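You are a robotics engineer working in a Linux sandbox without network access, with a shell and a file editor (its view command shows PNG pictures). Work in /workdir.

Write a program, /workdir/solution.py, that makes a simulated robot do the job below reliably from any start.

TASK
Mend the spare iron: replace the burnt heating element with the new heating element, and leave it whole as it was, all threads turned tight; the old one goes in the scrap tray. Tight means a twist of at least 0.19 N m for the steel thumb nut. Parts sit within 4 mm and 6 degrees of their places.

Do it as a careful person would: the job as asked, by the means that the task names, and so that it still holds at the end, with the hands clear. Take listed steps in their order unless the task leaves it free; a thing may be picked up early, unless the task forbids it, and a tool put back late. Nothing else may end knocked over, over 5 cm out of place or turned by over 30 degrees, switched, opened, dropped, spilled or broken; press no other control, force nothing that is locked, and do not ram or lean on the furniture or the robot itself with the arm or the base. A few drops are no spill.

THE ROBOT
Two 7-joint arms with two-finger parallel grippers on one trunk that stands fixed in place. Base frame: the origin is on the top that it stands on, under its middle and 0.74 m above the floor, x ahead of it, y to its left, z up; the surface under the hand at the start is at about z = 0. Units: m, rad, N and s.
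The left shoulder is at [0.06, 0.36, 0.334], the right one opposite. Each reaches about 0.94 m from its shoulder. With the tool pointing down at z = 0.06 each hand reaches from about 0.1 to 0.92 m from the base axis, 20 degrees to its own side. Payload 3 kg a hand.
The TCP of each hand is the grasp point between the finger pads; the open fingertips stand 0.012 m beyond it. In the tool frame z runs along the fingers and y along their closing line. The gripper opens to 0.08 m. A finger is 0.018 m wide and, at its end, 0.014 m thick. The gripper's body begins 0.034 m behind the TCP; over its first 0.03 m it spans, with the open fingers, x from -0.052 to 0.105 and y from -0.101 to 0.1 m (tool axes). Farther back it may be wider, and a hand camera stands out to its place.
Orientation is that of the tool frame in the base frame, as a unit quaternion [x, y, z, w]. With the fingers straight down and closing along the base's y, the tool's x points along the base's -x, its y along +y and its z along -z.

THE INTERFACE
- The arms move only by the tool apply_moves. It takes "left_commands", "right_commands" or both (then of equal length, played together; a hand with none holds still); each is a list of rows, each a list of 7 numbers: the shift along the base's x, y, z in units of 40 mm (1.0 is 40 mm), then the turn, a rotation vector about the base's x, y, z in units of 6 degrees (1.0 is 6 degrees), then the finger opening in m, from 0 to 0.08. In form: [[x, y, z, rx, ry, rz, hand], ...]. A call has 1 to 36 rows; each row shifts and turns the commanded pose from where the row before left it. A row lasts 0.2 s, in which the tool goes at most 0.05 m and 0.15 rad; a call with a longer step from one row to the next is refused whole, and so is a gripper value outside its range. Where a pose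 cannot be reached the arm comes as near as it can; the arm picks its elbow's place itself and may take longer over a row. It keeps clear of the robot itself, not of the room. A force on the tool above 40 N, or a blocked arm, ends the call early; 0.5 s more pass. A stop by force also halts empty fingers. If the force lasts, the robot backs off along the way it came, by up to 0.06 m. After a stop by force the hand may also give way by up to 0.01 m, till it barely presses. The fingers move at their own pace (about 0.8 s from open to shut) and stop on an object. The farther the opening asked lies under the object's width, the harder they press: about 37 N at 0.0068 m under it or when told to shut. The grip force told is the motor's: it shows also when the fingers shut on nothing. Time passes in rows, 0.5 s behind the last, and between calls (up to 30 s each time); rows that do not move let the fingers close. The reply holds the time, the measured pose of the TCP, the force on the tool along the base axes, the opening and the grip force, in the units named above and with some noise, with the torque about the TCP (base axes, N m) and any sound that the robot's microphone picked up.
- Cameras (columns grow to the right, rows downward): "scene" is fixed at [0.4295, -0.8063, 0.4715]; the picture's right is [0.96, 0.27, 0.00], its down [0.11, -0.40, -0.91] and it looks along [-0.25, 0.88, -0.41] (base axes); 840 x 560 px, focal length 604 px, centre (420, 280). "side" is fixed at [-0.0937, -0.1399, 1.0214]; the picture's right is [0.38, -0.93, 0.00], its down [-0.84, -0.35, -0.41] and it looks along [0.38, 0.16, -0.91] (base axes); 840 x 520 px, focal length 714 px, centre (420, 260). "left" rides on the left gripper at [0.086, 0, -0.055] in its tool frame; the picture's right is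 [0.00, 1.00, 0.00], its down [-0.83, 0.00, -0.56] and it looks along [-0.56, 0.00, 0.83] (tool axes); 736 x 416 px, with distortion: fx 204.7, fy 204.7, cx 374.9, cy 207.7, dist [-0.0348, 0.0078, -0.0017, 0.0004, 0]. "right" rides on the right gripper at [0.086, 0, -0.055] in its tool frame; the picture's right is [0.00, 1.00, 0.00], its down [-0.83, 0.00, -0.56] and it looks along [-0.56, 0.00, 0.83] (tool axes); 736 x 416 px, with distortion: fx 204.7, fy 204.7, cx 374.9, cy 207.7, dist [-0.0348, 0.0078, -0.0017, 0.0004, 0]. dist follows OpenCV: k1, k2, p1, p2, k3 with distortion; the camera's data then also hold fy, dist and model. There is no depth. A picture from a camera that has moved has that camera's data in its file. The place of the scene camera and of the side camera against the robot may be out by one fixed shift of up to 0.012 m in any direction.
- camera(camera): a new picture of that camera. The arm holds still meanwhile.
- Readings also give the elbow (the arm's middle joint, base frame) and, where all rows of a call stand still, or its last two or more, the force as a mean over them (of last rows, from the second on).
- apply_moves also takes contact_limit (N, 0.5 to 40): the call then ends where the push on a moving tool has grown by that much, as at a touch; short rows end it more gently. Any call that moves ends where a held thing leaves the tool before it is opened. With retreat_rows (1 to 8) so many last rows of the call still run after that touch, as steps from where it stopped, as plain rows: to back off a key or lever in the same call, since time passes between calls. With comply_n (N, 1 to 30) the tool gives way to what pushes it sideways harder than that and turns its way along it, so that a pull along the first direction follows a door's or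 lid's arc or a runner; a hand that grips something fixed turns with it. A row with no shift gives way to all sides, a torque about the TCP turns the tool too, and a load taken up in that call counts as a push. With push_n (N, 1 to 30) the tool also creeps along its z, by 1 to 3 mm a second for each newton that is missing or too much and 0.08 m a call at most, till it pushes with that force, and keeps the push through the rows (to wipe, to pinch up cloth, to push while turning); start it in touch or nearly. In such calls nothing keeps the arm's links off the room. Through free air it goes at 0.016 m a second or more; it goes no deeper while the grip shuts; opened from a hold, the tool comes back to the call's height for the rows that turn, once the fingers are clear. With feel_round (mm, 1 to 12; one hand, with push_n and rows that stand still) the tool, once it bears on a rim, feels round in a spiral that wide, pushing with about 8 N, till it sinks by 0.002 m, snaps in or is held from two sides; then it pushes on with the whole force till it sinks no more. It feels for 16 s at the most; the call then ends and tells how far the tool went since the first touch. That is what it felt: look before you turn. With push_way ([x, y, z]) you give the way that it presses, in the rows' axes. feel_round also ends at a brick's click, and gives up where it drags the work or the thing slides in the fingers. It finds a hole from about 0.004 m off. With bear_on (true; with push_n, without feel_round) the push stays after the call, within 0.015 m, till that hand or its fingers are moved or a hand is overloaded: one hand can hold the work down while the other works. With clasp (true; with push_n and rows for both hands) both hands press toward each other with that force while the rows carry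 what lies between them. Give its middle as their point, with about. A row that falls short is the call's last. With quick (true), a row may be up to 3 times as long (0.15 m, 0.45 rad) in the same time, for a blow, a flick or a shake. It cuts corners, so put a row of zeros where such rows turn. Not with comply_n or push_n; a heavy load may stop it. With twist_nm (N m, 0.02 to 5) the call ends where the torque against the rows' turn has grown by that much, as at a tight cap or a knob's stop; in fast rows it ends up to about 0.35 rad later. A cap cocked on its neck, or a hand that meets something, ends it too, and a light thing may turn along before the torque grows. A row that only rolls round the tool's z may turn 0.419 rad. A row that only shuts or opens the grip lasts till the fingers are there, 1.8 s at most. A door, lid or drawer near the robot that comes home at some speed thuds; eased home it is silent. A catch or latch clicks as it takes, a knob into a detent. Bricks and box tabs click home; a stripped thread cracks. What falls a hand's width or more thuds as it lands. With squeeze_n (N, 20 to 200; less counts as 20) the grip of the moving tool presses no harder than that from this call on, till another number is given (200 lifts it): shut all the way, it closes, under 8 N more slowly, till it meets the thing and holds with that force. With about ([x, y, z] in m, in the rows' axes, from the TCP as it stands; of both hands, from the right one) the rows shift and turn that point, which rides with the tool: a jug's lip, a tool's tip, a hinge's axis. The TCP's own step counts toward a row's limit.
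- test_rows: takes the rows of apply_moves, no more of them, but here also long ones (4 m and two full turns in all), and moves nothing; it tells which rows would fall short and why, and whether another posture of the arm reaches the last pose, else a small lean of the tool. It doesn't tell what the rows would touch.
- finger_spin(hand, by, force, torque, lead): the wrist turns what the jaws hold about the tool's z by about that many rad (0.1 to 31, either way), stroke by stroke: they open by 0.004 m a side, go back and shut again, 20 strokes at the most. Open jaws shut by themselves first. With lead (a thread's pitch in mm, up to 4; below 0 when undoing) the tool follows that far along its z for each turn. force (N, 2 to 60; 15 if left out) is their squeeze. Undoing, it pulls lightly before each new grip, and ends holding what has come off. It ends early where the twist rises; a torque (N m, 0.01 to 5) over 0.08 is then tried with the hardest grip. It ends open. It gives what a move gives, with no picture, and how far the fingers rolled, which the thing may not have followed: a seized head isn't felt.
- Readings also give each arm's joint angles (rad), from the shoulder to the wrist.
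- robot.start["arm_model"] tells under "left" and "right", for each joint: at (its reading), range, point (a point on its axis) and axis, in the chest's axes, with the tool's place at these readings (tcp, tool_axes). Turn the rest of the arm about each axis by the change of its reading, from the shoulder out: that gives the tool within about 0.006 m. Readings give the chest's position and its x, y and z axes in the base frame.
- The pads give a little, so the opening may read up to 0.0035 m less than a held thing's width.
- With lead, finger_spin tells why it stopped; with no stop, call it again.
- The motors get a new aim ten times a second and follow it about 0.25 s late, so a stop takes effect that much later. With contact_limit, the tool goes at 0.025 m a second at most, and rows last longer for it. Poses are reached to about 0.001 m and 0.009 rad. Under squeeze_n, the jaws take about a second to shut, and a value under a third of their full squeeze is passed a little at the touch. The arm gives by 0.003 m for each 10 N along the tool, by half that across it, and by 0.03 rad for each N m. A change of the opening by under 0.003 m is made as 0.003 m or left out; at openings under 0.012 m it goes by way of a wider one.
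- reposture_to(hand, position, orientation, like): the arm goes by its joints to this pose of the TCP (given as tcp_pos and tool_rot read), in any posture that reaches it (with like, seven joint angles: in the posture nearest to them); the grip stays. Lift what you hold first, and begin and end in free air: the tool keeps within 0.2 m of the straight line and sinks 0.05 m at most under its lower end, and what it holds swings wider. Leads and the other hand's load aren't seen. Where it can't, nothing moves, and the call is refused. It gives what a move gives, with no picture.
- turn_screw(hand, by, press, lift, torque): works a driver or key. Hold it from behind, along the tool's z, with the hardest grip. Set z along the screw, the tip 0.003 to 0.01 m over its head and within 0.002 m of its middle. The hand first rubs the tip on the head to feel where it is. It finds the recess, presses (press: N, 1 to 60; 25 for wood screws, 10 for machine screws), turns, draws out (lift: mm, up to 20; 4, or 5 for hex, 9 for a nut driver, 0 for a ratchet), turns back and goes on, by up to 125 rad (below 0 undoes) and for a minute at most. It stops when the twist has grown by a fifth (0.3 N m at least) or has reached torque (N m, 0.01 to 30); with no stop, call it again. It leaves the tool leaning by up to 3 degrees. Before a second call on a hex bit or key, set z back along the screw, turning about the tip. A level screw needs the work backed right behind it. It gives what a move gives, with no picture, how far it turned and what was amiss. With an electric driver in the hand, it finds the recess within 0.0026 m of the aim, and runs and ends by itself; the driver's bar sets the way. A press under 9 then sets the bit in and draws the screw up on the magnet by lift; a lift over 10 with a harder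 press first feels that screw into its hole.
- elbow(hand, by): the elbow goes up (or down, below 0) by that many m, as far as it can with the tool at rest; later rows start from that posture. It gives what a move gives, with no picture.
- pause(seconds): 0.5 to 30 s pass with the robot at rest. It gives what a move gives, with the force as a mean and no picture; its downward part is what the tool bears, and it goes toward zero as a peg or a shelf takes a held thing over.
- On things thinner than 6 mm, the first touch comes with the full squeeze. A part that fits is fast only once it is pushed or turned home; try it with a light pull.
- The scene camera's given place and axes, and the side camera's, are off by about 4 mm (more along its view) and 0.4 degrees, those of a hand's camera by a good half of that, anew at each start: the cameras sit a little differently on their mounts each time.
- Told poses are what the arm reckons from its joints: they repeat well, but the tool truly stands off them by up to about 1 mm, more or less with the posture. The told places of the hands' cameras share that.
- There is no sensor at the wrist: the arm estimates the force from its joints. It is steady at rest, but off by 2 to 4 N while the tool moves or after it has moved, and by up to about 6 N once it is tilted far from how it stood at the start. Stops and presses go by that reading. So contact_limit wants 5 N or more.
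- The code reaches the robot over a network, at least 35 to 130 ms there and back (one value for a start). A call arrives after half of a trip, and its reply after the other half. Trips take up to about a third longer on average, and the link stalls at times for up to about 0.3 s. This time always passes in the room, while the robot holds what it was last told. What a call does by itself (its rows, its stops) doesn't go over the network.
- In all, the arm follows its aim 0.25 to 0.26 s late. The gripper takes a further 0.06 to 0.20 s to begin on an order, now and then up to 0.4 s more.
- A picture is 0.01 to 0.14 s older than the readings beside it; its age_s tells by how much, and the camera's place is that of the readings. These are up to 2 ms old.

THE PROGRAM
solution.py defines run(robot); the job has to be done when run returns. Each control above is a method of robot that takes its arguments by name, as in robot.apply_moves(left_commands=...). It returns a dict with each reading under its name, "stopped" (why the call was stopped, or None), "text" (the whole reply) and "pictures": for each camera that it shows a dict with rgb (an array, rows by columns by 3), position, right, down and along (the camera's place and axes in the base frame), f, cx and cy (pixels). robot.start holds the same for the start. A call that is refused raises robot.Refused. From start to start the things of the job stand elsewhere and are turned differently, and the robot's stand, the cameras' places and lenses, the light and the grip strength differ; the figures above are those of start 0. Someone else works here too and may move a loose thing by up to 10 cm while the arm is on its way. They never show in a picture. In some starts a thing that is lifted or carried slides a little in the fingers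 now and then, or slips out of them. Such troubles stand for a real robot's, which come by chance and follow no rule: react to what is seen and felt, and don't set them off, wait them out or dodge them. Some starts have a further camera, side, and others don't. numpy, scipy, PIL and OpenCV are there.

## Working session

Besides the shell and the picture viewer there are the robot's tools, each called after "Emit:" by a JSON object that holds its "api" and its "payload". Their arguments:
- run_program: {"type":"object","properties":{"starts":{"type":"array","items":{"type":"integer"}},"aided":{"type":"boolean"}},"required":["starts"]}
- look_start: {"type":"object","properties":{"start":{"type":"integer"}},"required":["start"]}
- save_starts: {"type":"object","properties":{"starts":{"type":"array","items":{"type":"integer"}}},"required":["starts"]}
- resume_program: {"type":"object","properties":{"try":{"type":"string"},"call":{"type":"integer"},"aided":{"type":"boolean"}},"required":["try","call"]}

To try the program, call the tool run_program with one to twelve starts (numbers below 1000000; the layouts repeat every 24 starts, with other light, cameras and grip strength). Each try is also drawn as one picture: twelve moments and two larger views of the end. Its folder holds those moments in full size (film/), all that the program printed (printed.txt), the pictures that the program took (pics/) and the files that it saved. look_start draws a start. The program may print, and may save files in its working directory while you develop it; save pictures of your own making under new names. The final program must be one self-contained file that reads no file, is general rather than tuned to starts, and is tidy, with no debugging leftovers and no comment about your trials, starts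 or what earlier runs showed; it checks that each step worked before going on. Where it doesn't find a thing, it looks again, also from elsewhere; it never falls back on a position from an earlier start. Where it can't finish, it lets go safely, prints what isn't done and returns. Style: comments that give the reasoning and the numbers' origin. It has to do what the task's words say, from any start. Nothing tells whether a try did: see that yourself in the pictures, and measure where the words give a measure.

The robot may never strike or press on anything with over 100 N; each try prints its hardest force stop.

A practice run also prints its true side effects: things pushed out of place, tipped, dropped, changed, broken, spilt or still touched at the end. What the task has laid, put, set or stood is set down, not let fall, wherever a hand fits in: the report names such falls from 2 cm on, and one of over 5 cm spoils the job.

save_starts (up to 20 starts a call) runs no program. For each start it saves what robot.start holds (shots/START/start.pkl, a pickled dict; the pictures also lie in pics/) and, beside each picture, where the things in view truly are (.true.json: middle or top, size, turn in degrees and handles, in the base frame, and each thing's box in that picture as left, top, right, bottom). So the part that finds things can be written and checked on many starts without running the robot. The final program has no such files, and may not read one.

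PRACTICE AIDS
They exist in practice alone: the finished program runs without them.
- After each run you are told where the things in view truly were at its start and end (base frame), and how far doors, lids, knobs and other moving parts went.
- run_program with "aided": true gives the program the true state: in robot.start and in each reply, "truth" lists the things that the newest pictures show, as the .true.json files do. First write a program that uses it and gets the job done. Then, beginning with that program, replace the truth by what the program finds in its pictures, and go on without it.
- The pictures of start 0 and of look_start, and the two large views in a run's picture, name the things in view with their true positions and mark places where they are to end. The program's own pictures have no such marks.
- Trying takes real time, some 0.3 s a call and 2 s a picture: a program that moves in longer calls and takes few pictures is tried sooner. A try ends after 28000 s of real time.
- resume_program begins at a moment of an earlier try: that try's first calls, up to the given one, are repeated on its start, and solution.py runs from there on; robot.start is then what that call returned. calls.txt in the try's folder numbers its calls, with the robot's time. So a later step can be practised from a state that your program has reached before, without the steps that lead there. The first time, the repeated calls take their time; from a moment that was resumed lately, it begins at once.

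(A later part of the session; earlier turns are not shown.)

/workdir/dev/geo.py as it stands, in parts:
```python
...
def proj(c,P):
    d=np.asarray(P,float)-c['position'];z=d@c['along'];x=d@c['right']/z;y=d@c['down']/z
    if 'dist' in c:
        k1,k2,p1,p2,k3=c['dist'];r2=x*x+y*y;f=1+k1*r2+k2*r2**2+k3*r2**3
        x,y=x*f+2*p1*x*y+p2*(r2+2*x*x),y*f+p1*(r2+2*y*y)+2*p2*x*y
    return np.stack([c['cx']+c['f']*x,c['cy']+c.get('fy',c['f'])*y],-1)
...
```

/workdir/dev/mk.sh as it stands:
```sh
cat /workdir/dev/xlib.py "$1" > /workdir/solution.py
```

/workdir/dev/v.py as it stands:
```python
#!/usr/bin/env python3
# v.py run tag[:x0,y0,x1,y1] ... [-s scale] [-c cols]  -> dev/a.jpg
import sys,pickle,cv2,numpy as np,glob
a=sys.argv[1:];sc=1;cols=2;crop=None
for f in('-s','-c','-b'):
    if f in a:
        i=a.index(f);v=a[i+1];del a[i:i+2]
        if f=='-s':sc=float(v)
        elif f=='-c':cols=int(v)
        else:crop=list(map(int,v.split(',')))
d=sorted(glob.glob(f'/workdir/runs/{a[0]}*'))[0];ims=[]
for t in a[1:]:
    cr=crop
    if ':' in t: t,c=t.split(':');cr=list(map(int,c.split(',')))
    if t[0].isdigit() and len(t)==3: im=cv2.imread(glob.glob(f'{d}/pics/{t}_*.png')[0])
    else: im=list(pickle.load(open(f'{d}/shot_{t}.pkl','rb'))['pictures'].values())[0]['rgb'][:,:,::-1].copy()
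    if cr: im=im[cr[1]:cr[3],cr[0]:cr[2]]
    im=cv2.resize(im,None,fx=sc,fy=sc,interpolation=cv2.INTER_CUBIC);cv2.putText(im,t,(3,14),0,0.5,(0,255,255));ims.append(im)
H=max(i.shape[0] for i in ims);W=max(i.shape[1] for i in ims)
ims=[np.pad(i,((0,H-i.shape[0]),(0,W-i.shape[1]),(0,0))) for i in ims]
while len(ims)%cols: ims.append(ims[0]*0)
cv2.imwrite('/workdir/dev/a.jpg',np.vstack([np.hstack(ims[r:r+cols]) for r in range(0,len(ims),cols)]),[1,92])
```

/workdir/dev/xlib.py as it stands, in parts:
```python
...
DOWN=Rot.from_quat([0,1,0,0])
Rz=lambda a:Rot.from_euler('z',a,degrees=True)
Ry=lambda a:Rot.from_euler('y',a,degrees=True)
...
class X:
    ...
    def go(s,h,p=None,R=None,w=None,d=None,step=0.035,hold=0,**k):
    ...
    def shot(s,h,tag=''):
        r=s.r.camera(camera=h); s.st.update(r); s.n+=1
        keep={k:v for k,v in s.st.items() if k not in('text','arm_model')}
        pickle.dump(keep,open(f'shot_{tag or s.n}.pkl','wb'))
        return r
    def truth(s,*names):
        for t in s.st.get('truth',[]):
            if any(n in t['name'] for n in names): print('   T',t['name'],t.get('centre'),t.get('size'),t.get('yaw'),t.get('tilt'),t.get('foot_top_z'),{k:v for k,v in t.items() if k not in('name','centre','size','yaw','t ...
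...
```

```bash
cd /workdir; head -11 runs/009_start0/printed.txt | sed 's/e=\[.*q=/ q=/' | cut -c1-500; tail -2 runs/009_start0/calls.txt
cat > dev/e7.py <<'E'
def run(robot):
    x=X(robot); L='left'; Q=Rz(-90)*DOWN
    x.go(L,[0.50,0.37,0.13],Rz(-45)*DOWN);x.go(L,[0.50,0.37,0.13],DOWN); x.shot(L,'hpark2')
    x.go(L,[0.4,0.25,0.2]); x.go(L,[0.235,-0.04,0.2]); x.go(L,[0.235,-0.04,0.165]);x.shot(L,'c0')
    x.go(L,[0.235,-0.04,0.165],Q); x.shot(L,'c1')
    x.go(L,[0.235,-0.04,0.165],Rz(-180)*DOWN); x.shot(L,'c2')
    x.go(L,[0.235,-0.04,0.165],Q)
    x.go(L,[0.235,-0.04,0.118],contact_limit=8); x.shot(L,'c3')
    x.go(L,[0.235,-0.04,0.165])
    x.go(L,[0.29,-0.04,0.17],DOWN)
    x.go(L,[0.29,-0.04,0.12]); x.shot(L,'c4')
E
sh dev/mk.sh dev/e7.py
```

```text
go t=447.9 l p=[0.2343, -0.0404, 0.2244]  q=[0.84, -0.175, 0.325, 2.564, 0.082, 0.747, -0.468] sh=(135, 3)  
{'stopped': None, 'text': 'every row is in reach', 'every row is in reach': '', 'truth': [{'name': 'heating element', 'centre': [0.257, -0.294, 0.019], 'size': [0.166, 0.076, 0.026], 'yaw': 140.0, 'tilt': 0, 'foot_top_z': [0.006, 0.032]}, {'name': 'iron cover', 'centre': [0.235, -0.047, 0.044], 'size': [0.21, 0.109, 0.052], 'yaw': -90.0, 'tilt': 0, 'foot_top_z': [0.018, 0.07]}, {'name': 'iron handle', 'centre': [0.235, -0.041, 0.199], 'size': [0.135, 0.055, 0.074], 'yaw': -90.0, 'tilt': 0, 'foot
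elbow t=450.1 l p=[0.2348, -0.0403, 0.2242]  q=[-0.162, -0.616, 1.319, 2.515, 0.754, 0.962, -0.958] sh=(251, 35)  
[-0.0913, 0.2541, 0.604]
go t=452.9 l p=[0.235, -0.0403, 0.2245]  q=[-0.161, -0.614, 1.318, 2.515, 0.752, 0.96, -0.958] sh=(251, 35)  
go t=454.3 l p=[0.28, 0.0806, 0.2297]  q=[-0.042, -0.733, 1.002, 2.756, 0.742, 0.988, -1.216] sh=(236, 37)  
go t=455.8 l p=[0.33, 0.1993, 0.2205]  q=[-0.159, -0.745, 0.799, 2.897, 0.651, 0.932, -1.506] sh=(213, 31)  
go t=457.1 l p=[0.37, 0.3, 0.2098]  q=[-0.37, -0.634, 0.663, 2.92, 0.518, 0.82, -1.747] sh=(173, 23)  
go t=458.4 l p=[0.4006, 0.3699, 0.2]  q=[-0.532, -0.471, 0.576, 2.868, 0.382, 0.717, -1.869] sh=(123, 15)  
elbow t=459.9 l p=[0.4003, 0.3696, 0.2001]  q=[-1.014, -0.775, 1.107, 2.817, 0.869, 0.958, -2.22] sh=(155, 40)  
[0.02, 0.1561, 0.586]
80 471.1 s apply_moves
81 471.1 s camera
```

Emit:
{"api": "resume_program", "payload": {"try": "runs/009_start0", "call": 81, "aided": true}}

```text
start 0: the program ran to its end; ended at 500 s after 18 calls; force stops 0; side effects: none; picture: runs/010_start0/film.png
truly, at the start (base frame, m): heating element middle [0.257, -0.294, 0.019], turned 140.0 degrees; iron cover middle [0.235, -0.047, 0.044], turned -90.0 degrees; iron handle middle [0.235, -0.041, 0.089], turned -90.0 degrees; steel thumb nut middle [0.235, 0.008, 0.134], turned -90.0 degrees; steel thumb nut middle [0.235, -0.09, 0.134], turned -90.0 degrees; scrap top [0.274, 0.247, 0.004], turned -108.0 degrees; spare iron leaflet middle [0.516, -0.062, 0.133], turned -89.0 degrees; spare part board middle [0.291, -0.321, 0.004], turned -92.0 degrees; scrap tray middle [0.274, 0.247, 0.015], turned -108.0 degrees; spare iron sole middle [0.235, -0.05, 0.074], turned -90.0 degrees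; repair mat middle [0.235, -0.05, 0.008], turned -90.0 degrees
truly, at the end (base frame, m): heating element middle [0.257, -0.294, 0.019], turned 140.0 degrees; iron cover middle [0.235, -0.047, 0.044], turned -90.0 degrees; iron handle middle [0.531, 0.37, 0.037], turned -90.0 degrees; steel thumb nut middle [0.451, 0.48, 0.009], turned -95.0 degrees; steel thumb nut middle [0.511, 0.479, 0.009], turned 72.0 degrees; scrap top [0.274, 0.247, 0.004], turned -108.0 degrees; spare iron sole middle [0.235, -0.05, 0.075], turned -90.0 degrees; repair mat middle [0.235, -0.05, 0.008], turned -90.0 degrees; spare iron leaflet middle [0.516, -0.062, 0.133], turned -89.0 degrees; spare part board middle [0.291, -0.321, 0.004], turned -92.0 degrees; scrap tray middle [0.274, 0.247, 0.015], turned -108.0 degrees; olive t-shirt middle [0.373, -0.546, 0.049], its own corners (two of the hem, then the upper outer ends) [[0.39, -0.625, 0.006], [0.361, -0.53, 0.005], [0.481, -0.617, 0.017], [0.317, -0.61, 0.005]], the middle of its top edge [0.41, -0.463, 0.011], 11% lying open; tee tub middle [0.39, -0.545, 0.04], turned -90.0 degrees; pressing cloth middle [0.168, -0.563, 0.023], its own corners [[0.121, -0.641, 0.026], [0.22, -0.636, 0.01], [0.213, -0.489, 0.03], [0.079, -0.504, 0.029]], 31% lying open
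truly, parts that move: door lever turns from 0 (shut) to 40 (open) degrees: -0 at the start, -0 to -0 on the way, -0 at the end
go t=473.0 l p=[0.5005, 0.3697, 0.1298] e=[-0.3, -0.2, -44.8] F=[0.6, -0.4, 0.3] M=[-0.22, -0.05, -0.19] w=0.08 g=0.0 q= sh=(143, 50)  
go t=475.0 l p=[0.5005, 0.3699, 0.1296] e=[-0.0, 0.1, -0.1] F=[-0.3, 0.1, 0.5] M=[-0.4, -0.11, 0.01] w=0.08 g=0.0 q= sh=(170, 56)  
go t=476.7 l p=[0.3995, 0.2505, 0.2007] e=[0.1, -0.1, -0.2] F=[-0.5, -0.2, 0.9] M=[-0.22, -0.06, -0.16] w=0.08 g=0.1 q= sh=(231, 59)  
go t=480.6 l p=[0.2351, -0.0397, 0.199] e=[-0.0, 0.1, -0.3] F=[-1.2, -0.1, 0.7] M=[-0.18, -0.1, -0.08] w=0.08 g=0.0 q= sh=(299, 56)  
go t=482.1 l p=[0.2342, -0.0406, 0.1647] e=[-0.0, 0.1, -0.3] F=[-1.1, 0.2, -0.3] M=[-0.22, -0.11, -0.14] w=0.08 g=0.1 q= sh=(323, 53)  
go t=485.4 l p=[0.2354, -0.0402, 0.1652] e=[0.1, 0.2, -90.2] F=[0.5, -0.3, 0.0] M=[-0.22, -0.07, -0.01] w=0.08 g=0.0 q= sh=(284, 36)  
go t=488.7 l p=[0.2354, -0.0406, 0.1655] e=[-0.2, -0.1, -179.8] F=[-0.7, 0.1, 1.0] M=[-0.32, -0.01, -0.23] w=0.08 g=0.1 q= sh=(194, 16)  
go t=492.1 l p=[0.2352, -0.0399, 0.1654] e=[0.3, -0.3, -89.8] F=[0.3, 0.2, 0.8] M=[-0.32, -0.03, -0.02] w=0.08 g=0.1 q= sh=(284, 36)  
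go t=494.6 l p=[0.2353, -0.0404, 0.1177] e=[0.3, -0.3, -90.0] F=[0.5, 0.6, 0.0] M=[-0.57, 0.1, -0.05] w=0.08 g=0.1 q= sh=(298, 35)  
go t=495.7 l p=[0.2346, -0.0402, 0.1651] e=[0.2, -0.4, -90.0] F=[-0.1, 0.9, -1.4] M=[-0.41, -0.08, -0.12] w=0.08 g=0.1 q= sh=(282, 35)  
go t=498.9 l p=[0.2908, -0.0399, 0.1701] e=[-0.1, 0.3, 0.3] F=[-0.8, 0.1, 0.3] M=[-0.36, -0.19, -0.02] w=0.08 g=0.1 q= sh=(291, 51)  
go t=499.9 l p=[0.2903, -0.0403, 0.12] e=[-0.1, 0.5, 0.1] F=[0.9, 0.4, 1.9] M=[-0.37, 0.01, -0.02] w=0.08 g=0.2 q= sh=(306, 46)
```

```bash
cd /workdir; python3 dev/v.py 010 hpark2 c0 c1 c2 c3 c4 -b 130,30,610,380 -s 1.15 -c 3; tail -4 runs/010_start0/calls.txt
```

```text
96 495.7 s apply_moves
97 498.9 s apply_moves
98 499.9 s apply_moves
99 500.0 s camera
```

View /workdir/dev/a.jpg

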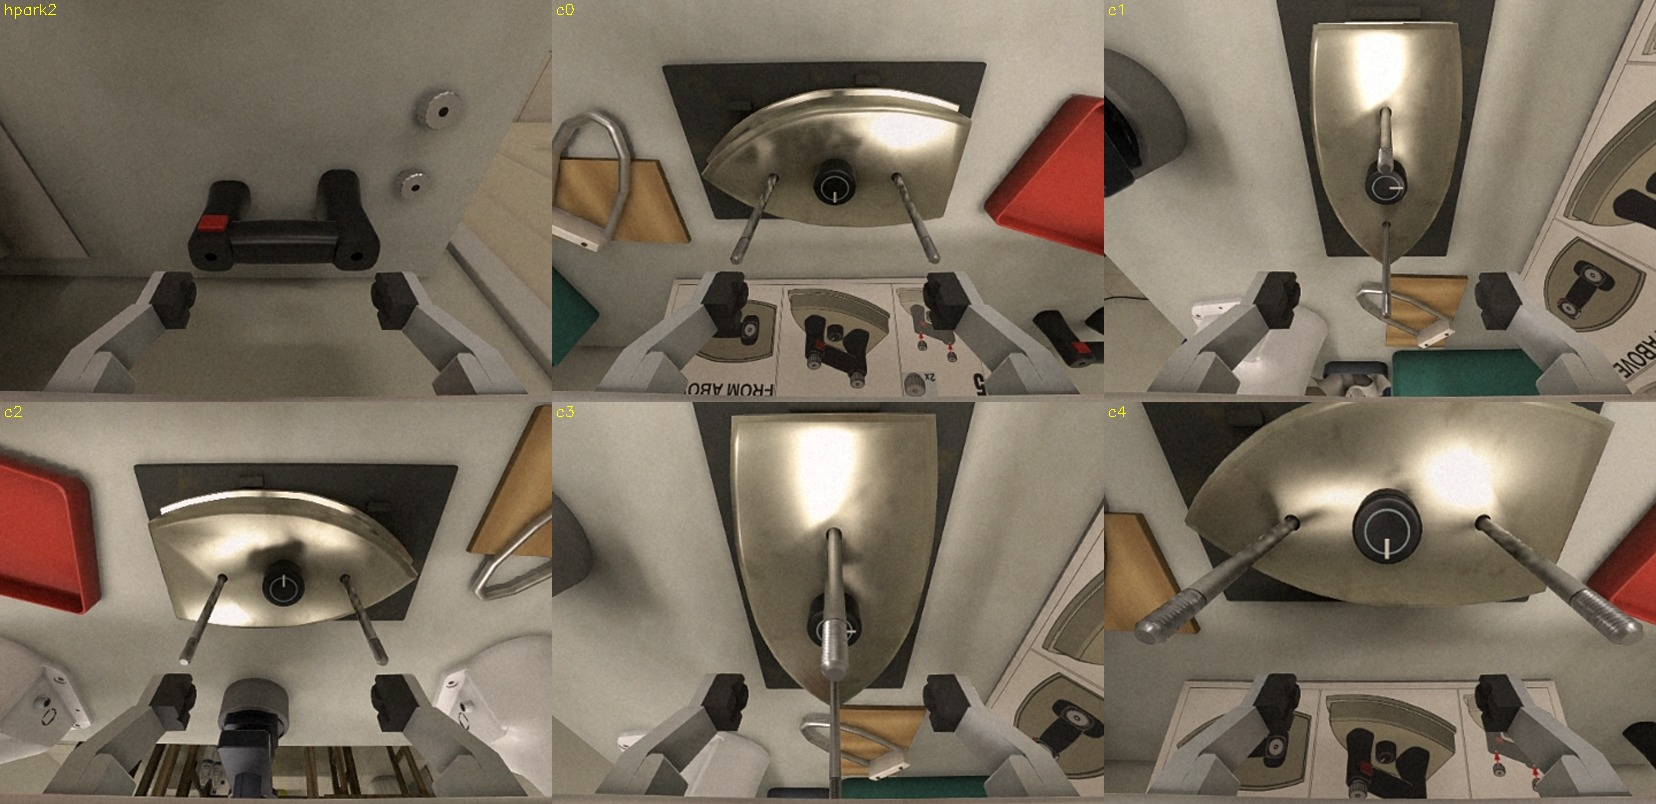

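```bash
cd /workdir
cat > dev/e8.py <<'E'
def run(robot):
    x=X(robot); L='left'; R='right'
    x.go(R,[0.36,-0.30,0.33],DOWN); x.go(L,[0.33,0.08,0.33],DOWN)
    x.go(L,[0.30,0.03,0.30],DOWN,w=0.04)
    x.go(R,[0.30,-0.16,0.36],Rz(90)*Ry(-50)*DOWN); x.shot(R,'g0')
    x.go(L,[0.30,0.03,0.30],Rz(-45)*DOWN); x.shot(R,'g1')
    x.go(L,[0.30,0.03,0.30],Rz(-90)*DOWN); x.shot(R,'g2')
    x.go(L,[0.30,0.03,0.30],Rz(-180)*DOWN); x.shot(R,'g3')
    x.go(L,[0.30,0.03,0.30],Rz(-225)*DOWN); x.shot(R,'g4')
    x.go(L,[0.30,0.03,0.33],Rz(-135)*DOWN);
    x.go(L,[0.30,0.03,0.33],Rz(-90)*DOWN);
    x.go(L,[0.30,0.03,0.36],Rz(-90)*Ry(-70)*DOWN); x.shot(R,'g5')
E
sh dev/mk.sh dev/e8.py
```

```text
(no output)
```

Emit:
{"api": "run_program", "payload": {"starts": [0]}}

```text
start 0: the program ran to its end; ended at 24 s after 17 calls; force stops 0; side effects: none; picture: runs/011_start0/film.png
truly, at the start (base frame, m): heating element middle [0.257, -0.294, 0.019], turned 140.0 degrees; iron cover middle [0.235, -0.047, 0.044], turned -90.0 degrees; iron handle middle [0.235, -0.041, 0.089], turned -90.0 degrees; steel thumb nut middle [0.235, 0.008, 0.134], turned -90.0 degrees; steel thumb nut middle [0.235, -0.09, 0.134], turned -90.0 degrees; scrap top [0.274, 0.247, 0.004], turned -108.0 degrees; spare iron leaflet middle [0.516, -0.062, 0.133], turned -89.0 degrees; spare part board middle [0.291, -0.321, 0.004], turned -92.0 degrees; scrap tray middle [0.274, 0.247, 0.015], turned -108.0 degrees; spare iron sole middle [0.235, -0.05, 0.074], turned -90.0 degrees; repair mat middle [0.235, -0.05, 0.008], turned -90.0 degrees
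truly, at the end (base frame, m): heating element middle [0.257, -0.294, 0.019], turned 140.0 degrees; iron cover middle [0.235, -0.047, 0.044], turned -90.0 degrees; iron handle middle [0.235, -0.041, 0.089], turned -90.0 degrees; steel thumb nut middle [0.235, 0.008, 0.134], turned -90.0 degrees; steel thumb nut middle [0.235, -0.09, 0.134], turned -90.0 degrees; scrap top [0.274, 0.247, 0.004], turned -108.0 degrees; spare iron sole middle [0.235, -0.05, 0.074], turned -90.0 degrees; spare iron leaflet middle [0.516, -0.062, 0.133], turned -89.0 degrees; repair mat middle [0.235, -0.05, 0.008], turned -90.0 degrees; spare part board middle [0.291, -0.321, 0.004], turned -92.0 degrees; scrap tray middle [0.274, 0.247, 0.015], turned -108.0 degrees
go t=1.2 r p=[0.3601, -0.2999, 0.3298] e=[0.1, -0.1, 0.1] F=[-1.2, 0.8, 0.2] M=[-0.16, 0.03, 0.16] w=0.08 g=0.0 q= sh=(132, -4)  
go t=2.4 l p=[0.3297, 0.0799, 0.3296] e=[0.1, -0.1, -0.0] F=[-0.2, 2.3, 0.9] M=[-0.47, 0.01, -0.06] w=0.08 g=0.1 q= sh=(118, 8)  
go t=3.4 l p=[0.2995, 0.0302, 0.3004] e=[0.2, -0.1, -0.0] F=[-0.3, 0.8, 0.4] M=[-0.41, -0.05, -0.2] w=0.04 g=0.1 q= sh=(136, 9)  
go t=6.8 r p=[0.2996, -0.1599, 0.3607] e=[0.3, -50.1, 90.0] F=[-1.1, -0.6, 0.6] M=[-0.08, -0.17, -0.09] w=0.08 g=0.0 q= sh=(203, 27)  
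go t=8.9 l p=[0.2998, 0.03, 0.3] e=[-0.1, -0.0, -45.4] F=[0.7, 0.8, 0.2] M=[-0.25, 0.12, -0.08] w=0.04 g=0.0 q= sh=(129, 6)  
go t=10.9 l p=[0.2997, 0.0297, 0.3] e=[0.1, 0.2, -89.8] F=[1.0, 0.5, -0.1] M=[-0.14, 0.19, -0.2] w=0.04 g=0.1 q= sh=(121, 3)  
go t=14.2 l p=[0.2999, 0.0301, 0.2994] e=[-0.1, 0.1, 180.0] F=[0.2, 0.7, 0.6] M=[-0.28, -0.12, -0.08] w=0.04 g=0.0 q= sh=(108, -3)  
go t=16.4 l p=[0.2998, 0.0297, 0.3002] e=[-0.1, 0.1, 135.1] F=[0.1, -0.8, 0.5] M=[-0.06, 0.0, -0.06] w=0.04 g=0.0 q= sh=(98, -6)  
go t=19.7 l p=[0.3007, 0.0301, 0.3302] e=[0.2, -0.4, -134.8] F=[-0.1, -0.7, 0.1] M=[-0.07, -0.02, -0.15] w=0.04 g=0.1 q= sh=(109, 0)  
go t=21.7 l p=[0.2999, 0.03, 0.3301] e=[-0.2, 0.3, -89.8] F=[-0.6, -0.6, 0.3] M=[-0.21, -0.05, -0.04] w=0.04 g=0.1 q= sh=(115, 4)  
go t=24.2 l p=[0.2989, 0.0301, 0.3596] e=[0.5, -70.3, -90.5] F=[3.5, 1.9, 0.3] M=[-0.12, 0.15, -0.18] w=0.04 g=0.1 q= sh=(118, -51)
```

```bash
cd /workdir; python3 - <<'E'
import sys;sys.path.insert(0,'dev')
from geo import *
from scipy.spatial.transform import Rotation as Rot
ims=[]
for t in 'g0 g1 g2 g3 g4 g5'.split():
    c=shot('011',t);r=c['rep'];p=np.array(r['left_tcp_pos']);R=Rot.from_quat(r['left_tool_rot']).as_matrix()
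    # rectify on the plane through the left TCP that faces the camera (base x-z plane)
    a=np.arange(-0.13,0.13,0.0005);b=np.arange(0.16,-0.04,-0.0005)
    if t=='g5': b=np.arange(0.1,-0.1,-0.0005)
    A,B=np.meshgrid(a,b);P=p+A[...,None]*[1,0,0]+B[...,None]*[0,0,1]
    uv=proj(c,P).astype('f4');im=cv2.remap(c['rgb'][:,:,::-1].copy(),uv[...,0],uv[...,1],cv2.INTER_CUBIC)
    for i in range(20,520,40):
        for j in range(0,400,40): cv2.circle(im,(i,j),1,(0,0,255),-1)
    cv2.circle(im,(260,int(b[0]/0.0005)),4,(0,255,0),1);cv2.putText(im,t,(3,14),0,0.5,(0,255,255));ims.append(im[:400,:520])
cv2.imwrite('dev/a.jpg',np.vstack([np.hstack(ims[:3]),np.hstack(ims[3:])]))
E
```

```text
(no output)
```

View /workdir/dev/a.jpg

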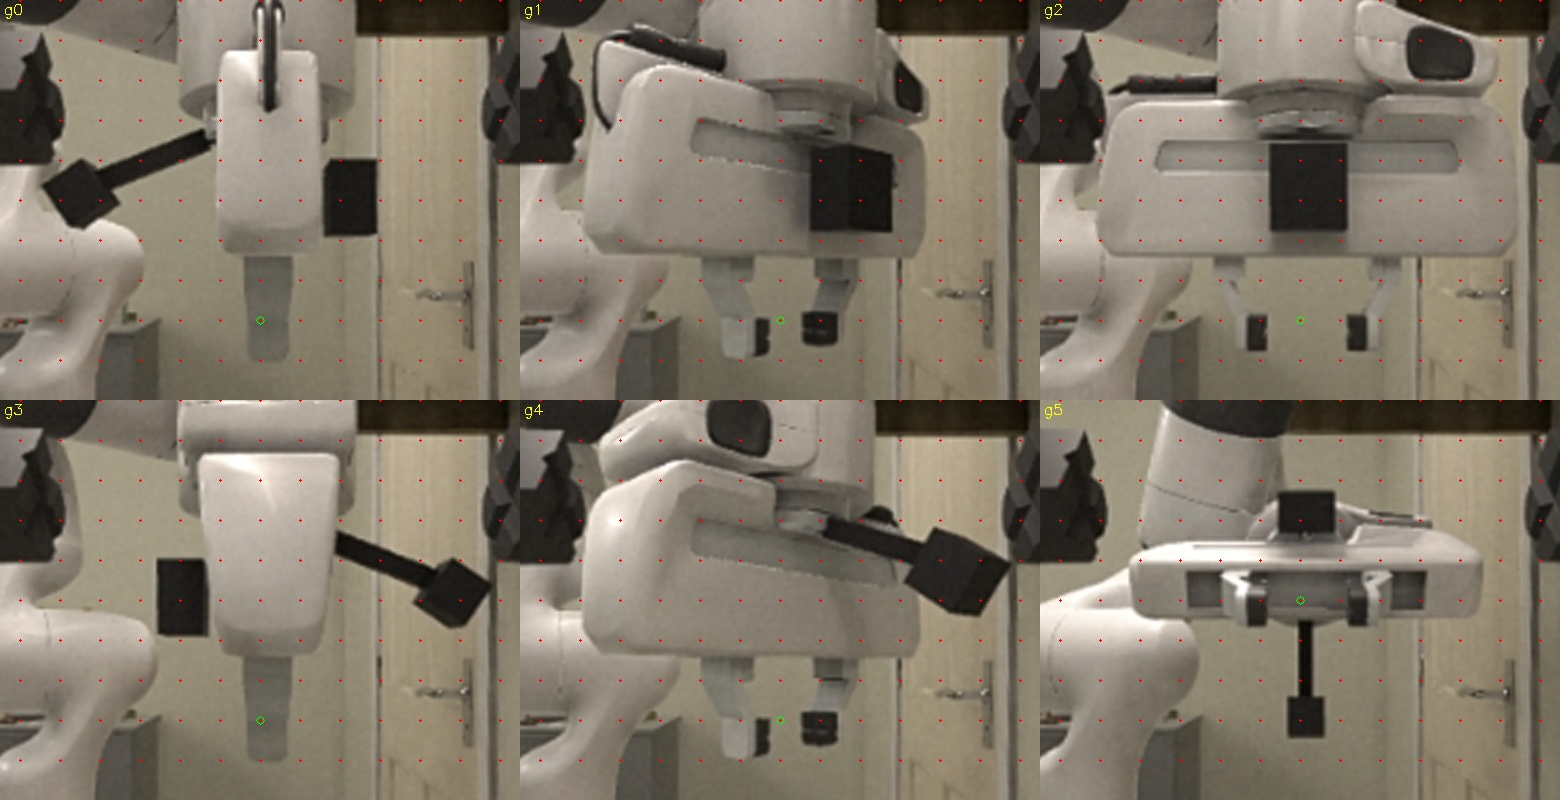

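```bash
cd /workdir
cat > dev/e9.py <<'E'
def run(robot):
    x=X(robot); L='left'; Q=Rz(-55)*DOWN
    x.go(L,[0.29,-0.04,0.17]); x.go(L,[0.235,-0.041,0.17],Q,w=0.045); x.go(L,[0.235,-0.041,0.17],Q); x.shot(L,'k0')
    x.go(L,[0.235,-0.041,0.12],contact_limit=6); x.shot(L,'k1')
    r=x.go(L,[0.235,-0.041,0.068],contact_limit=6); x.shot(L,'k2')
    if r['stopped']: return
    x.go(L,w=0.0); x.shot(L,'kg')
    x.go(L,d=[0,0,0.02],step=0.004,hold=3); x.shot(L,'kup0'); x.truth('cover','sole')
    x.go(L,d=[0,0,0.11],step=0.012,hold=3); x.shot(L,'kup'); x.truth('cover','sole','elem')
    x.go(L,d=[0,0,0.02]);
    x.go(L,[0.33,0.2,0.22]); x.go(L,[0.42,0.36,0.2]); x.go(L,[0.435,0.37,0.13]); x.shot(L,'klow');x.truth('cover')
    x.go(L,[0.435,0.37,0.065],contact_limit=6);x.go(L,d=[0,0,-0.025],contact_limit=6); x.go(L,w=0.045); x.go(L,d=[0,0,0.07]); x.shot(L,'kpark'); x.truth('cover')
    x.go(L,[0.4,0.25,0.2],DOWN,w=0.08); x.go(L,[0.235,-0.04,0.2]); x.go(L,[0.235,-0.04,0.165]);x.shot(L,'e0'); x.truth('elem')
    x.go(L,[0.235,-0.02,0.165],Rz(-90)*DOWN); x.shot(L,'e1')
    x.go(L,[0.235,-0.04,0.165],Rz(-180)*DOWN); x.shot(L,'e2')
    x.go(L,[0.235,-0.04,0.165],Rz(-90)*DOWN)
    x.go(L,[0.235,0.10,0.165]);x.go(L,[0.235,0.10,0.10]); x.shot(L,'e3')
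    x.go(L,[0.235,0.10,0.165]);x.go(L,[0.235,0.045,0.165],DOWN);x.shot(L,'e4')
E
sh dev/mk.sh dev/e9.py
```

```text
(no output)
```

Emit:
{"api": "resume_program", "payload": {"try": "runs/010_start0", "call": 99, "aided": true}}

```text
start 0: the program ran to its end; ended at 553 s after 39 calls; force stops 0; side effects: none; picture: runs/012_start0/film.png
truly, at the start (base frame, m): heating element middle [0.257, -0.294, 0.019], turned 140.0 degrees; iron cover middle [0.235, -0.047, 0.044], turned -90.0 degrees; iron handle middle [0.235, -0.041, 0.089], turned -90.0 degrees; steel thumb nut middle [0.235, 0.008, 0.134], turned -90.0 degrees; steel thumb nut middle [0.235, -0.09, 0.134], turned -90.0 degrees; scrap top [0.274, 0.247, 0.004], turned -108.0 degrees; spare iron leaflet middle [0.516, -0.062, 0.133], turned -89.0 degrees; spare part board middle [0.291, -0.321, 0.004], turned -92.0 degrees; scrap tray middle [0.274, 0.247, 0.015], turned -108.0 degrees; spare iron sole middle [0.235, -0.05, 0.074], turned -90.0 degrees; repair mat middle [0.235, -0.05, 0.008], turned -90.0 degrees
truly, at the end (base frame, m): heating element middle [0.257, -0.294, 0.019], turned 140.0 degrees; iron cover middle [0.431, 0.366, 0.034], turned -91.0 degrees; iron handle middle [0.531, 0.37, 0.037], turned -90.0 degrees; steel thumb nut middle [0.511, 0.479, 0.009], turned 72.0 degrees; burnt heating element middle [0.235, -0.038, 0.029], turned -90.0 degrees; scrap top [0.274, 0.247, 0.004], turned -108.0 degrees; spare iron sole middle [0.235, -0.05, 0.075], turned -90.0 degrees; repair mat middle [0.235, -0.05, 0.008], turned -90.0 degrees; scrap tray middle [0.274, 0.247, 0.015], turned -108.0 degrees; spare iron leaflet middle [0.516, -0.062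, 0.133], turned -89.0 degrees; olive t-shirt middle [0.373, -0.546, 0.049], its own corners (two of the hem, then the upper outer ends) [[0.39, -0.625, 0.006], [0.361, -0.53, 0.005], [0.481, -0.617, 0.017], [0.317, -0.61, 0.005]], the middle of its top edge [0.41, -0.463, 0.011], 11% lying open; tee tub middle [0.39, -0.545, 0.04], turned -90.0 degrees; spare part board middle [0.291, -0.321, 0.004], turned -92.0 degrees; pressing cloth middle [0.168, -0.563, 0.023], its own corners [[0.121, -0.641, 0.026], [0.22, -0.636, 0.01], [0.213, -0.489, 0.03], [0.079, -0.504, 0.029]], 31% lying open
truly, parts that move: door lever turns from 0 (shut) to 40 (open) degrees: -0 at the start, -0 to -0 on the way, -0 at the end
] w=0.031 g=37.2 q= sh=(108, 16)  
go t=523.2 l p=[0.4349, 0.3695, 0.13] e=[-0.1, 0.2, -54.9] F=[-0.2, -0.7, -2.0] M=[-0.16, -0.03, 0.0] w=0.031 g=37.6 q= sh=(39, 4)  
   T iron cover [0.436, 0.363, 0.107] [0.21, 0.109, 0.052] -90.0 0 [0.081, 0.133] {}
go t=526.5 l p=[0.4349, 0.3698, 0.0653] e=[0.0, 0.4, -55.0] F=[0.3, 0.2, 0.7] M=[-0.13, -0.01, -0.04] w=0.031 g=36.8 q= sh=(48, -6)  
go t=527.8 l p=[0.4349, 0.3701, 0.0587] e=[0.3, 0.3, -55.1] F=[0.2, -0.9, -1.4] M=[-0.19, 0.0, -0.04] w=0.031 g=37.2 q= sh=(53, -7) stopped in row 1 (left hand): the force on the tool changed by as much as was asked; the c 
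go t=529.0 l p=[0.4349, 0.37, 0.0588] e=[0.3, 0.3, -55.1] F=[0.2, -1.2, 0.7] M=[-0.18, 0.01, -0.02] w=0.0451 g=0.0 q= sh=(53, -6)  
go t=530.2 l p=[0.4348, 0.3701, 0.1285] e=[-0.2, 0.3, -55.0] F=[0.3, -0.1, 0.9] M=[-0.11, 0.0, -0.02] w=0.0451 g=0.1 q= sh=(39, 4)  
   T iron cover [0.431, 0.366, 0.034] [0.21, 0.109, 0.052] -91.0 7 [-0.005, 0.073] {}
go t=532.7 l p=[0.3999, 0.2502, 0.1995] e=[0.1, -0.3, -0.1] F=[0.5, 0.0, -0.3] M=[-0.31, -0.04, -0.19] w=0.08 g=0.0 q= sh=(161, 29)  
go t=535.5 l p=[0.2347, -0.0396, 0.2007] e=[0.1, -0.2, -0.0] F=[-0.7, 1.0, 1.2] M=[-0.29, -0.07, -0.16] w=0.08 g=0.1 q= sh=(281, 43)  
go t=536.5 l p=[0.2358, -0.0397, 0.1648] e=[0.1, -0.2, -0.0] F=[-0.3, 1.0, 0.5] M=[-0.22, 0.0, -0.08] w=0.08 g=0.1 q= sh=(297, 41)  
   T heating element [0.257, -0.294, 0.019] [0.166, 0.076, 0.026] 140.0 0 [0.006, 0.032] {}
   T burnt heating element [0.235, -0.038, 0.029] [0.166, 0.076, 0.026] -90.0 0 [0.016, 0.042] {}
go t=539.8 l p=[0.2347, -0.0207, 0.1649] e=[-0.2, 0.1, -90.3] F=[-0.4, -0.8, 0.2] M=[-0.14, -0.15, -0.09] w=0.08 g=0.1 q= sh=(222, 21)  
go t=543.1 l p=[0.2345, -0.0401, 0.1649] e=[0.1, -0.0, -179.9] F=[-1.1, 0.2, 0.3] M=[-0.15, -0.05, -0.08] w=0.08 g=0.0 q= sh=(136, 5)  
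go t=546.4 l p=[0.2346, -0.0399, 0.165] e=[-0.1, -0.1, -89.8] F=[-1.1, -0.3, 0.2] M=[-0.28, -0.06, -0.14] w=0.08 g=0.1 q= sh=(209, 18)  
go t=547.8 l p=[0.2346, 0.0996, 0.1655] e=[0.0, -0.3, -90.0] F=[-0.2, -1.4, -0.1] M=[-0.09, 0.02, -0.07] w=0.08 g=0.1 q= sh=(264, 28)  
go t=548.9 l p=[0.235, 0.1008, 0.0998] e=[-0.2, 0.0, -90.0] F=[-1.6, 1.2, 0.6] M=[-0.44, -0.1, -0.03] w=0.08 g=0.1 q= sh=(184, 13)  
go t=550.0 l p=[0.2347, 0.0995, 0.1648] e=[0.0, -0.2, -90.0] F=[-0.3, -0.8, -0.6] M=[-0.19, -0.04, -0.02] w=0.08 g=0.1 q= sh=(264, 28)  
go t=553.2 l p=[0.2351, 0.0449, 0.1643] e=[0.1, 0.2, 0.3] F=[0.9, 0.2, 0.6] M=[-0.24, 0.12, -0.09] w=0.08 g=0.1 q= sh=(302, 41)
```

```bash
cd /workdir; head -14 runs/012_start0/printed.txt | cut -c1-200; grep -n -E "camera" runs/012_start0/calls.txt | tail -13 | tr '\n' ' ';  python3 dev/v.py 012 k2 kg kup e0 e1 e2 e3 e4 kpark -b 130,30,610,380 -s 1.15 -c 3
```

```text
go t=501.0 l p=[0.2903, -0.0397, 0.1708] e=[-0.2, 0.5, 0.1] F=[-0.1, 0.1, -1.2] M=[-0.36, -0.02, -0.07] w=0.08 g=0.1 q= sh=(278, 46)  
go t=503.2 l p=[0.2342, -0.0418, 0.1693] e=[0.4, -0.5, -55.0] F=[0.5, 0.2, 0.3] M=[-0.4, 0.03, -0.13] w=0.045 g=0.0 q= sh=(285, 36)  
go t=504.0 l p=[0.2352, -0.0407, 0.1701] e=[0.0, 0.2, -54.9] F=[-1.0, 0.3, 0.4] M=[-0.43, -0.19, -0.15] w=0.045 g=0.1 q= sh=(281, 36)  
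go t=506.7 l p=[0.2352, -0.0416, 0.1198] e=[0.0, 0.2, -54.9] F=[0.5, -0.8, 0.4] M=[-0.24, -0.13, -0.01] w=0.045 g=0.2 q= sh=(294, 34)  
go t=509.5 l p=[0.2349, -0.0411, 0.0673] e=[0.0, 0.2, -54.9] F=[-0.4, -0.1, 1.1] M=[-0.22, -0.07, -0.04] w=0.045 g=0.0 q= sh=(314, 34)  
go t=511.3 l p=[0.2345, -0.0404, 0.0676] e=[-0.2, 0.3, -54.9] F=[0.1, -0.5, 1.0] M=[-0.21, 0.03, -0.1] w=0.031 g=37.5 q= sh=(312, 34)  
go t=513.8 l p=[0.2348, -0.0404, 0.0878] e=[-0.2, 0.3, -54.9] F=[-0.6, -0.6, -2.4] M=[-0.15, -0.12, -0.25] w=0.031 g=37.2 q= sh=(303, 34)  
   T iron cover [0.235, -0.047, 0.065] [0.21, 0.109, 0.052] -90.0 0 [0.039, 0.091] {}
   T spare iron sole [0.235, -0.05, 0.075] [0.222, 0.12, 0.133] -90.0 0 [0.008, 0.141] {}
go t=517.1 l p=[0.2346, -0.0403, 0.1975] e=[-0.2, 0.3, -54.9] F=[0.0, -0.9, -2.1] M=[-0.3, 0.02, -0.07] w=0.031 g=36.3 q= sh=(267, 36)  
   T heating element [0.257, -0.294, 0.019] [0.166, 0.076, 0.026] 140.0 0 [0.006, 0.032] {}
   T iron cover [0.235, -0.047, 0.174] [0.21, 0.109, 0.052] -90.0 0 [0.148, 0.2] {}
   T spare iron sole [0.235, -0.05, 0.075] [0.222, 0.12, 0.133] -90.0 0 [0.008, 0.141] {}
go t=518.0 l p=[0.2349, -0.0406, 0.2184] e=[-0.2, 0.3, -54.9] F=[0.0, -0.5, -2.4] M=[-0.36, 0.04, -0.03] w=0.031 g=37.0 q= sh=(259, 38)  
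103:103 504.1 s camera 105:105 506.8 s camera 107:107 509.6 s camera 109:109 511.4 s camera 111:111 513.9 s camera 113:113 517.2 s camera 118:118 523.3 s camera 123:123 530.3 s camera 127:127 536.6 s camera 129:129 539.9 s camera 131:131 543.2 s camera 135:135 549.0 s camera 138:138 553.3 s camera 
```

View /workdir/dev/a.jpg

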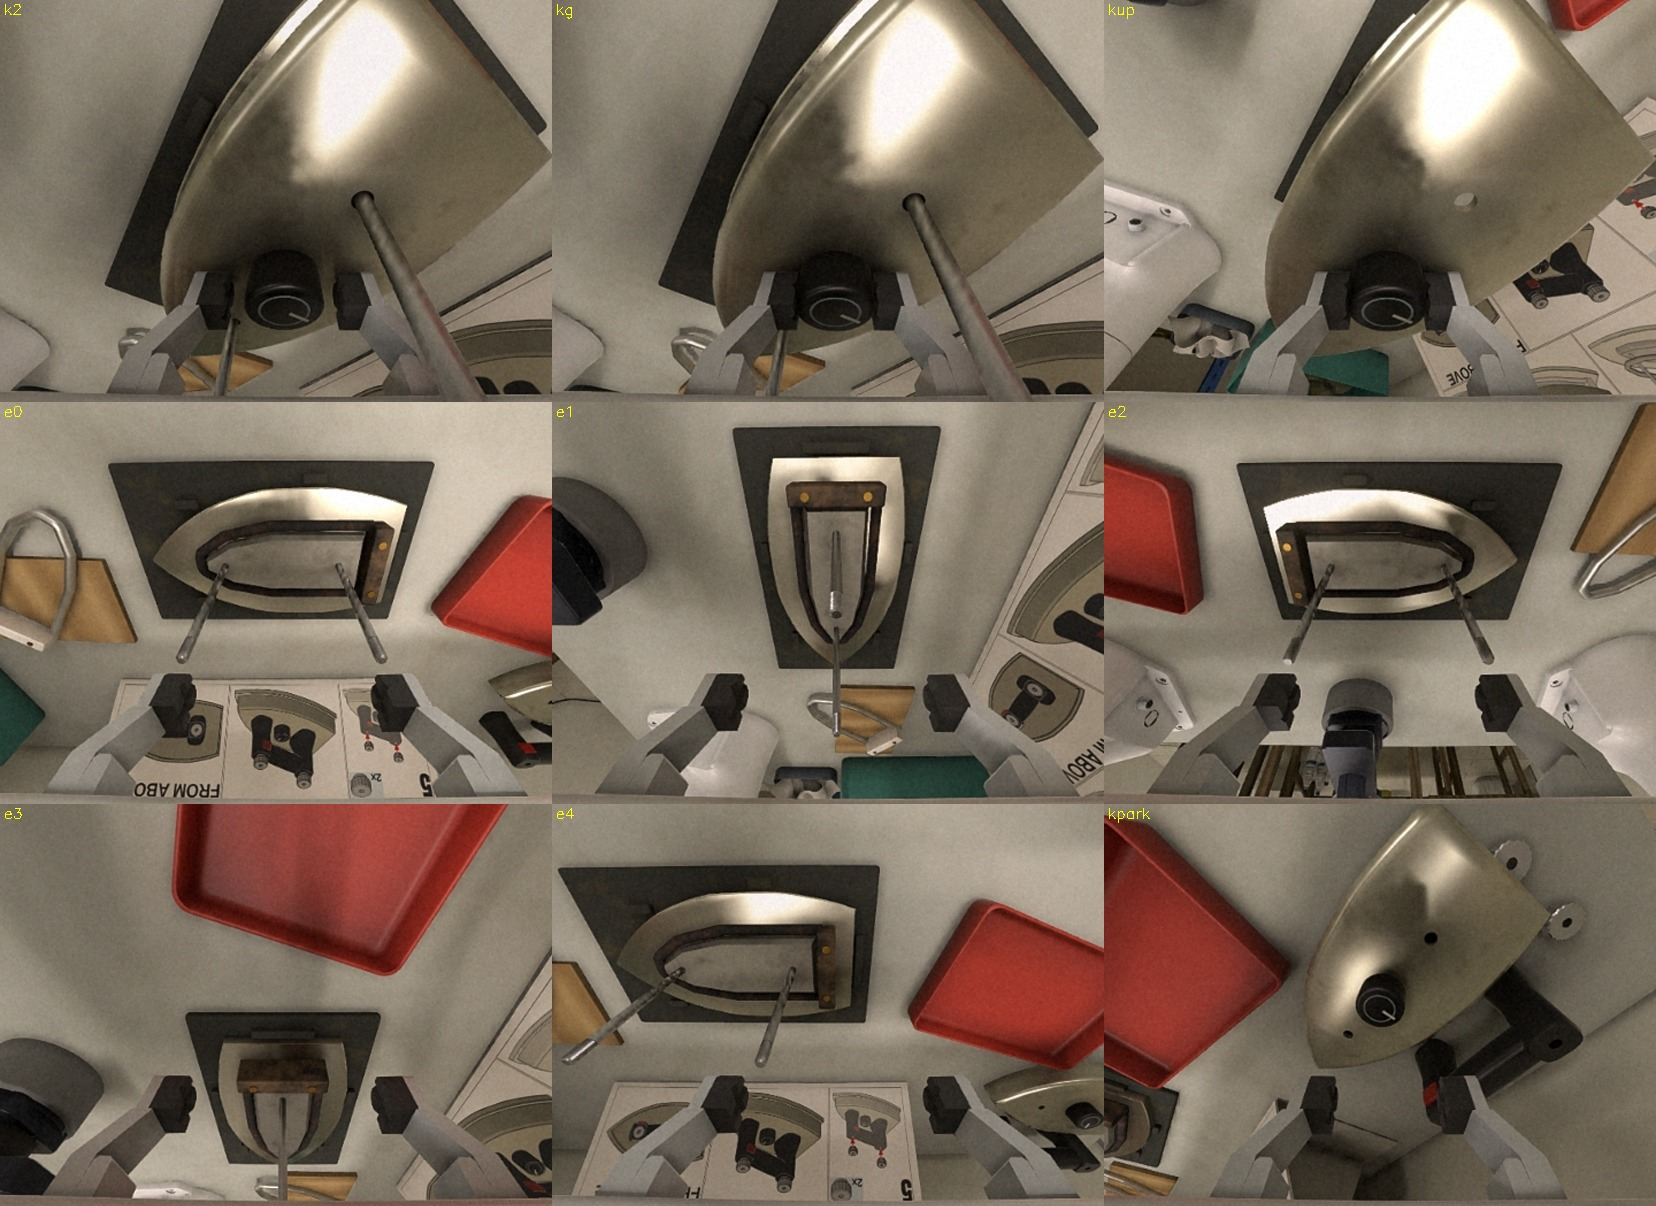

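```bash
cd /workdir
python3 - <<'E'
import sys;sys.path.insert(0,'dev')
from geo import *
def rect(c,z,x0=0.235,y0=-0.05,hx=0.085,hy=0.135,s=0.00033):
    xs=np.arange(x0+hx,x0-hx,-s);ys=np.arange(y0+hy,y0-hy,-s);X,Y=np.meshgrid(xs,ys,indexing='ij')
    uv=proj(c,np.stack([X,Y,0*X+z],-1)).astype('f4');im=cv2.remap(c['rgb'][:,:,::-1].copy(),uv[...,0],uv[...,1],cv2.INTER_CUBIC)
    im=(255*(im/255.)**0.7).astype('u1')
    for x in np.arange(-0.08,0.081,0.02):
        for y in np.arange(-0.12,0.121,0.02): cv2.circle(im,(int((hy-y)/s),int((hx-x)/s)),1,(0,0,255) if abs(x*y)>1e-6 else (0,255,0),-1)
    return im
ims=[rect(shot('012','e0'),0.026),rect(shot('012','e2'),0.026),rect(shot('012','e1'),0.026),rect(shot('012','e4'),0.042)]
cv2.imwrite('dev/a.jpg',np.vstack([np.hstack(ims[:2]),np.hstack(ims[2:])]))
E
```

```text
(no output)
```

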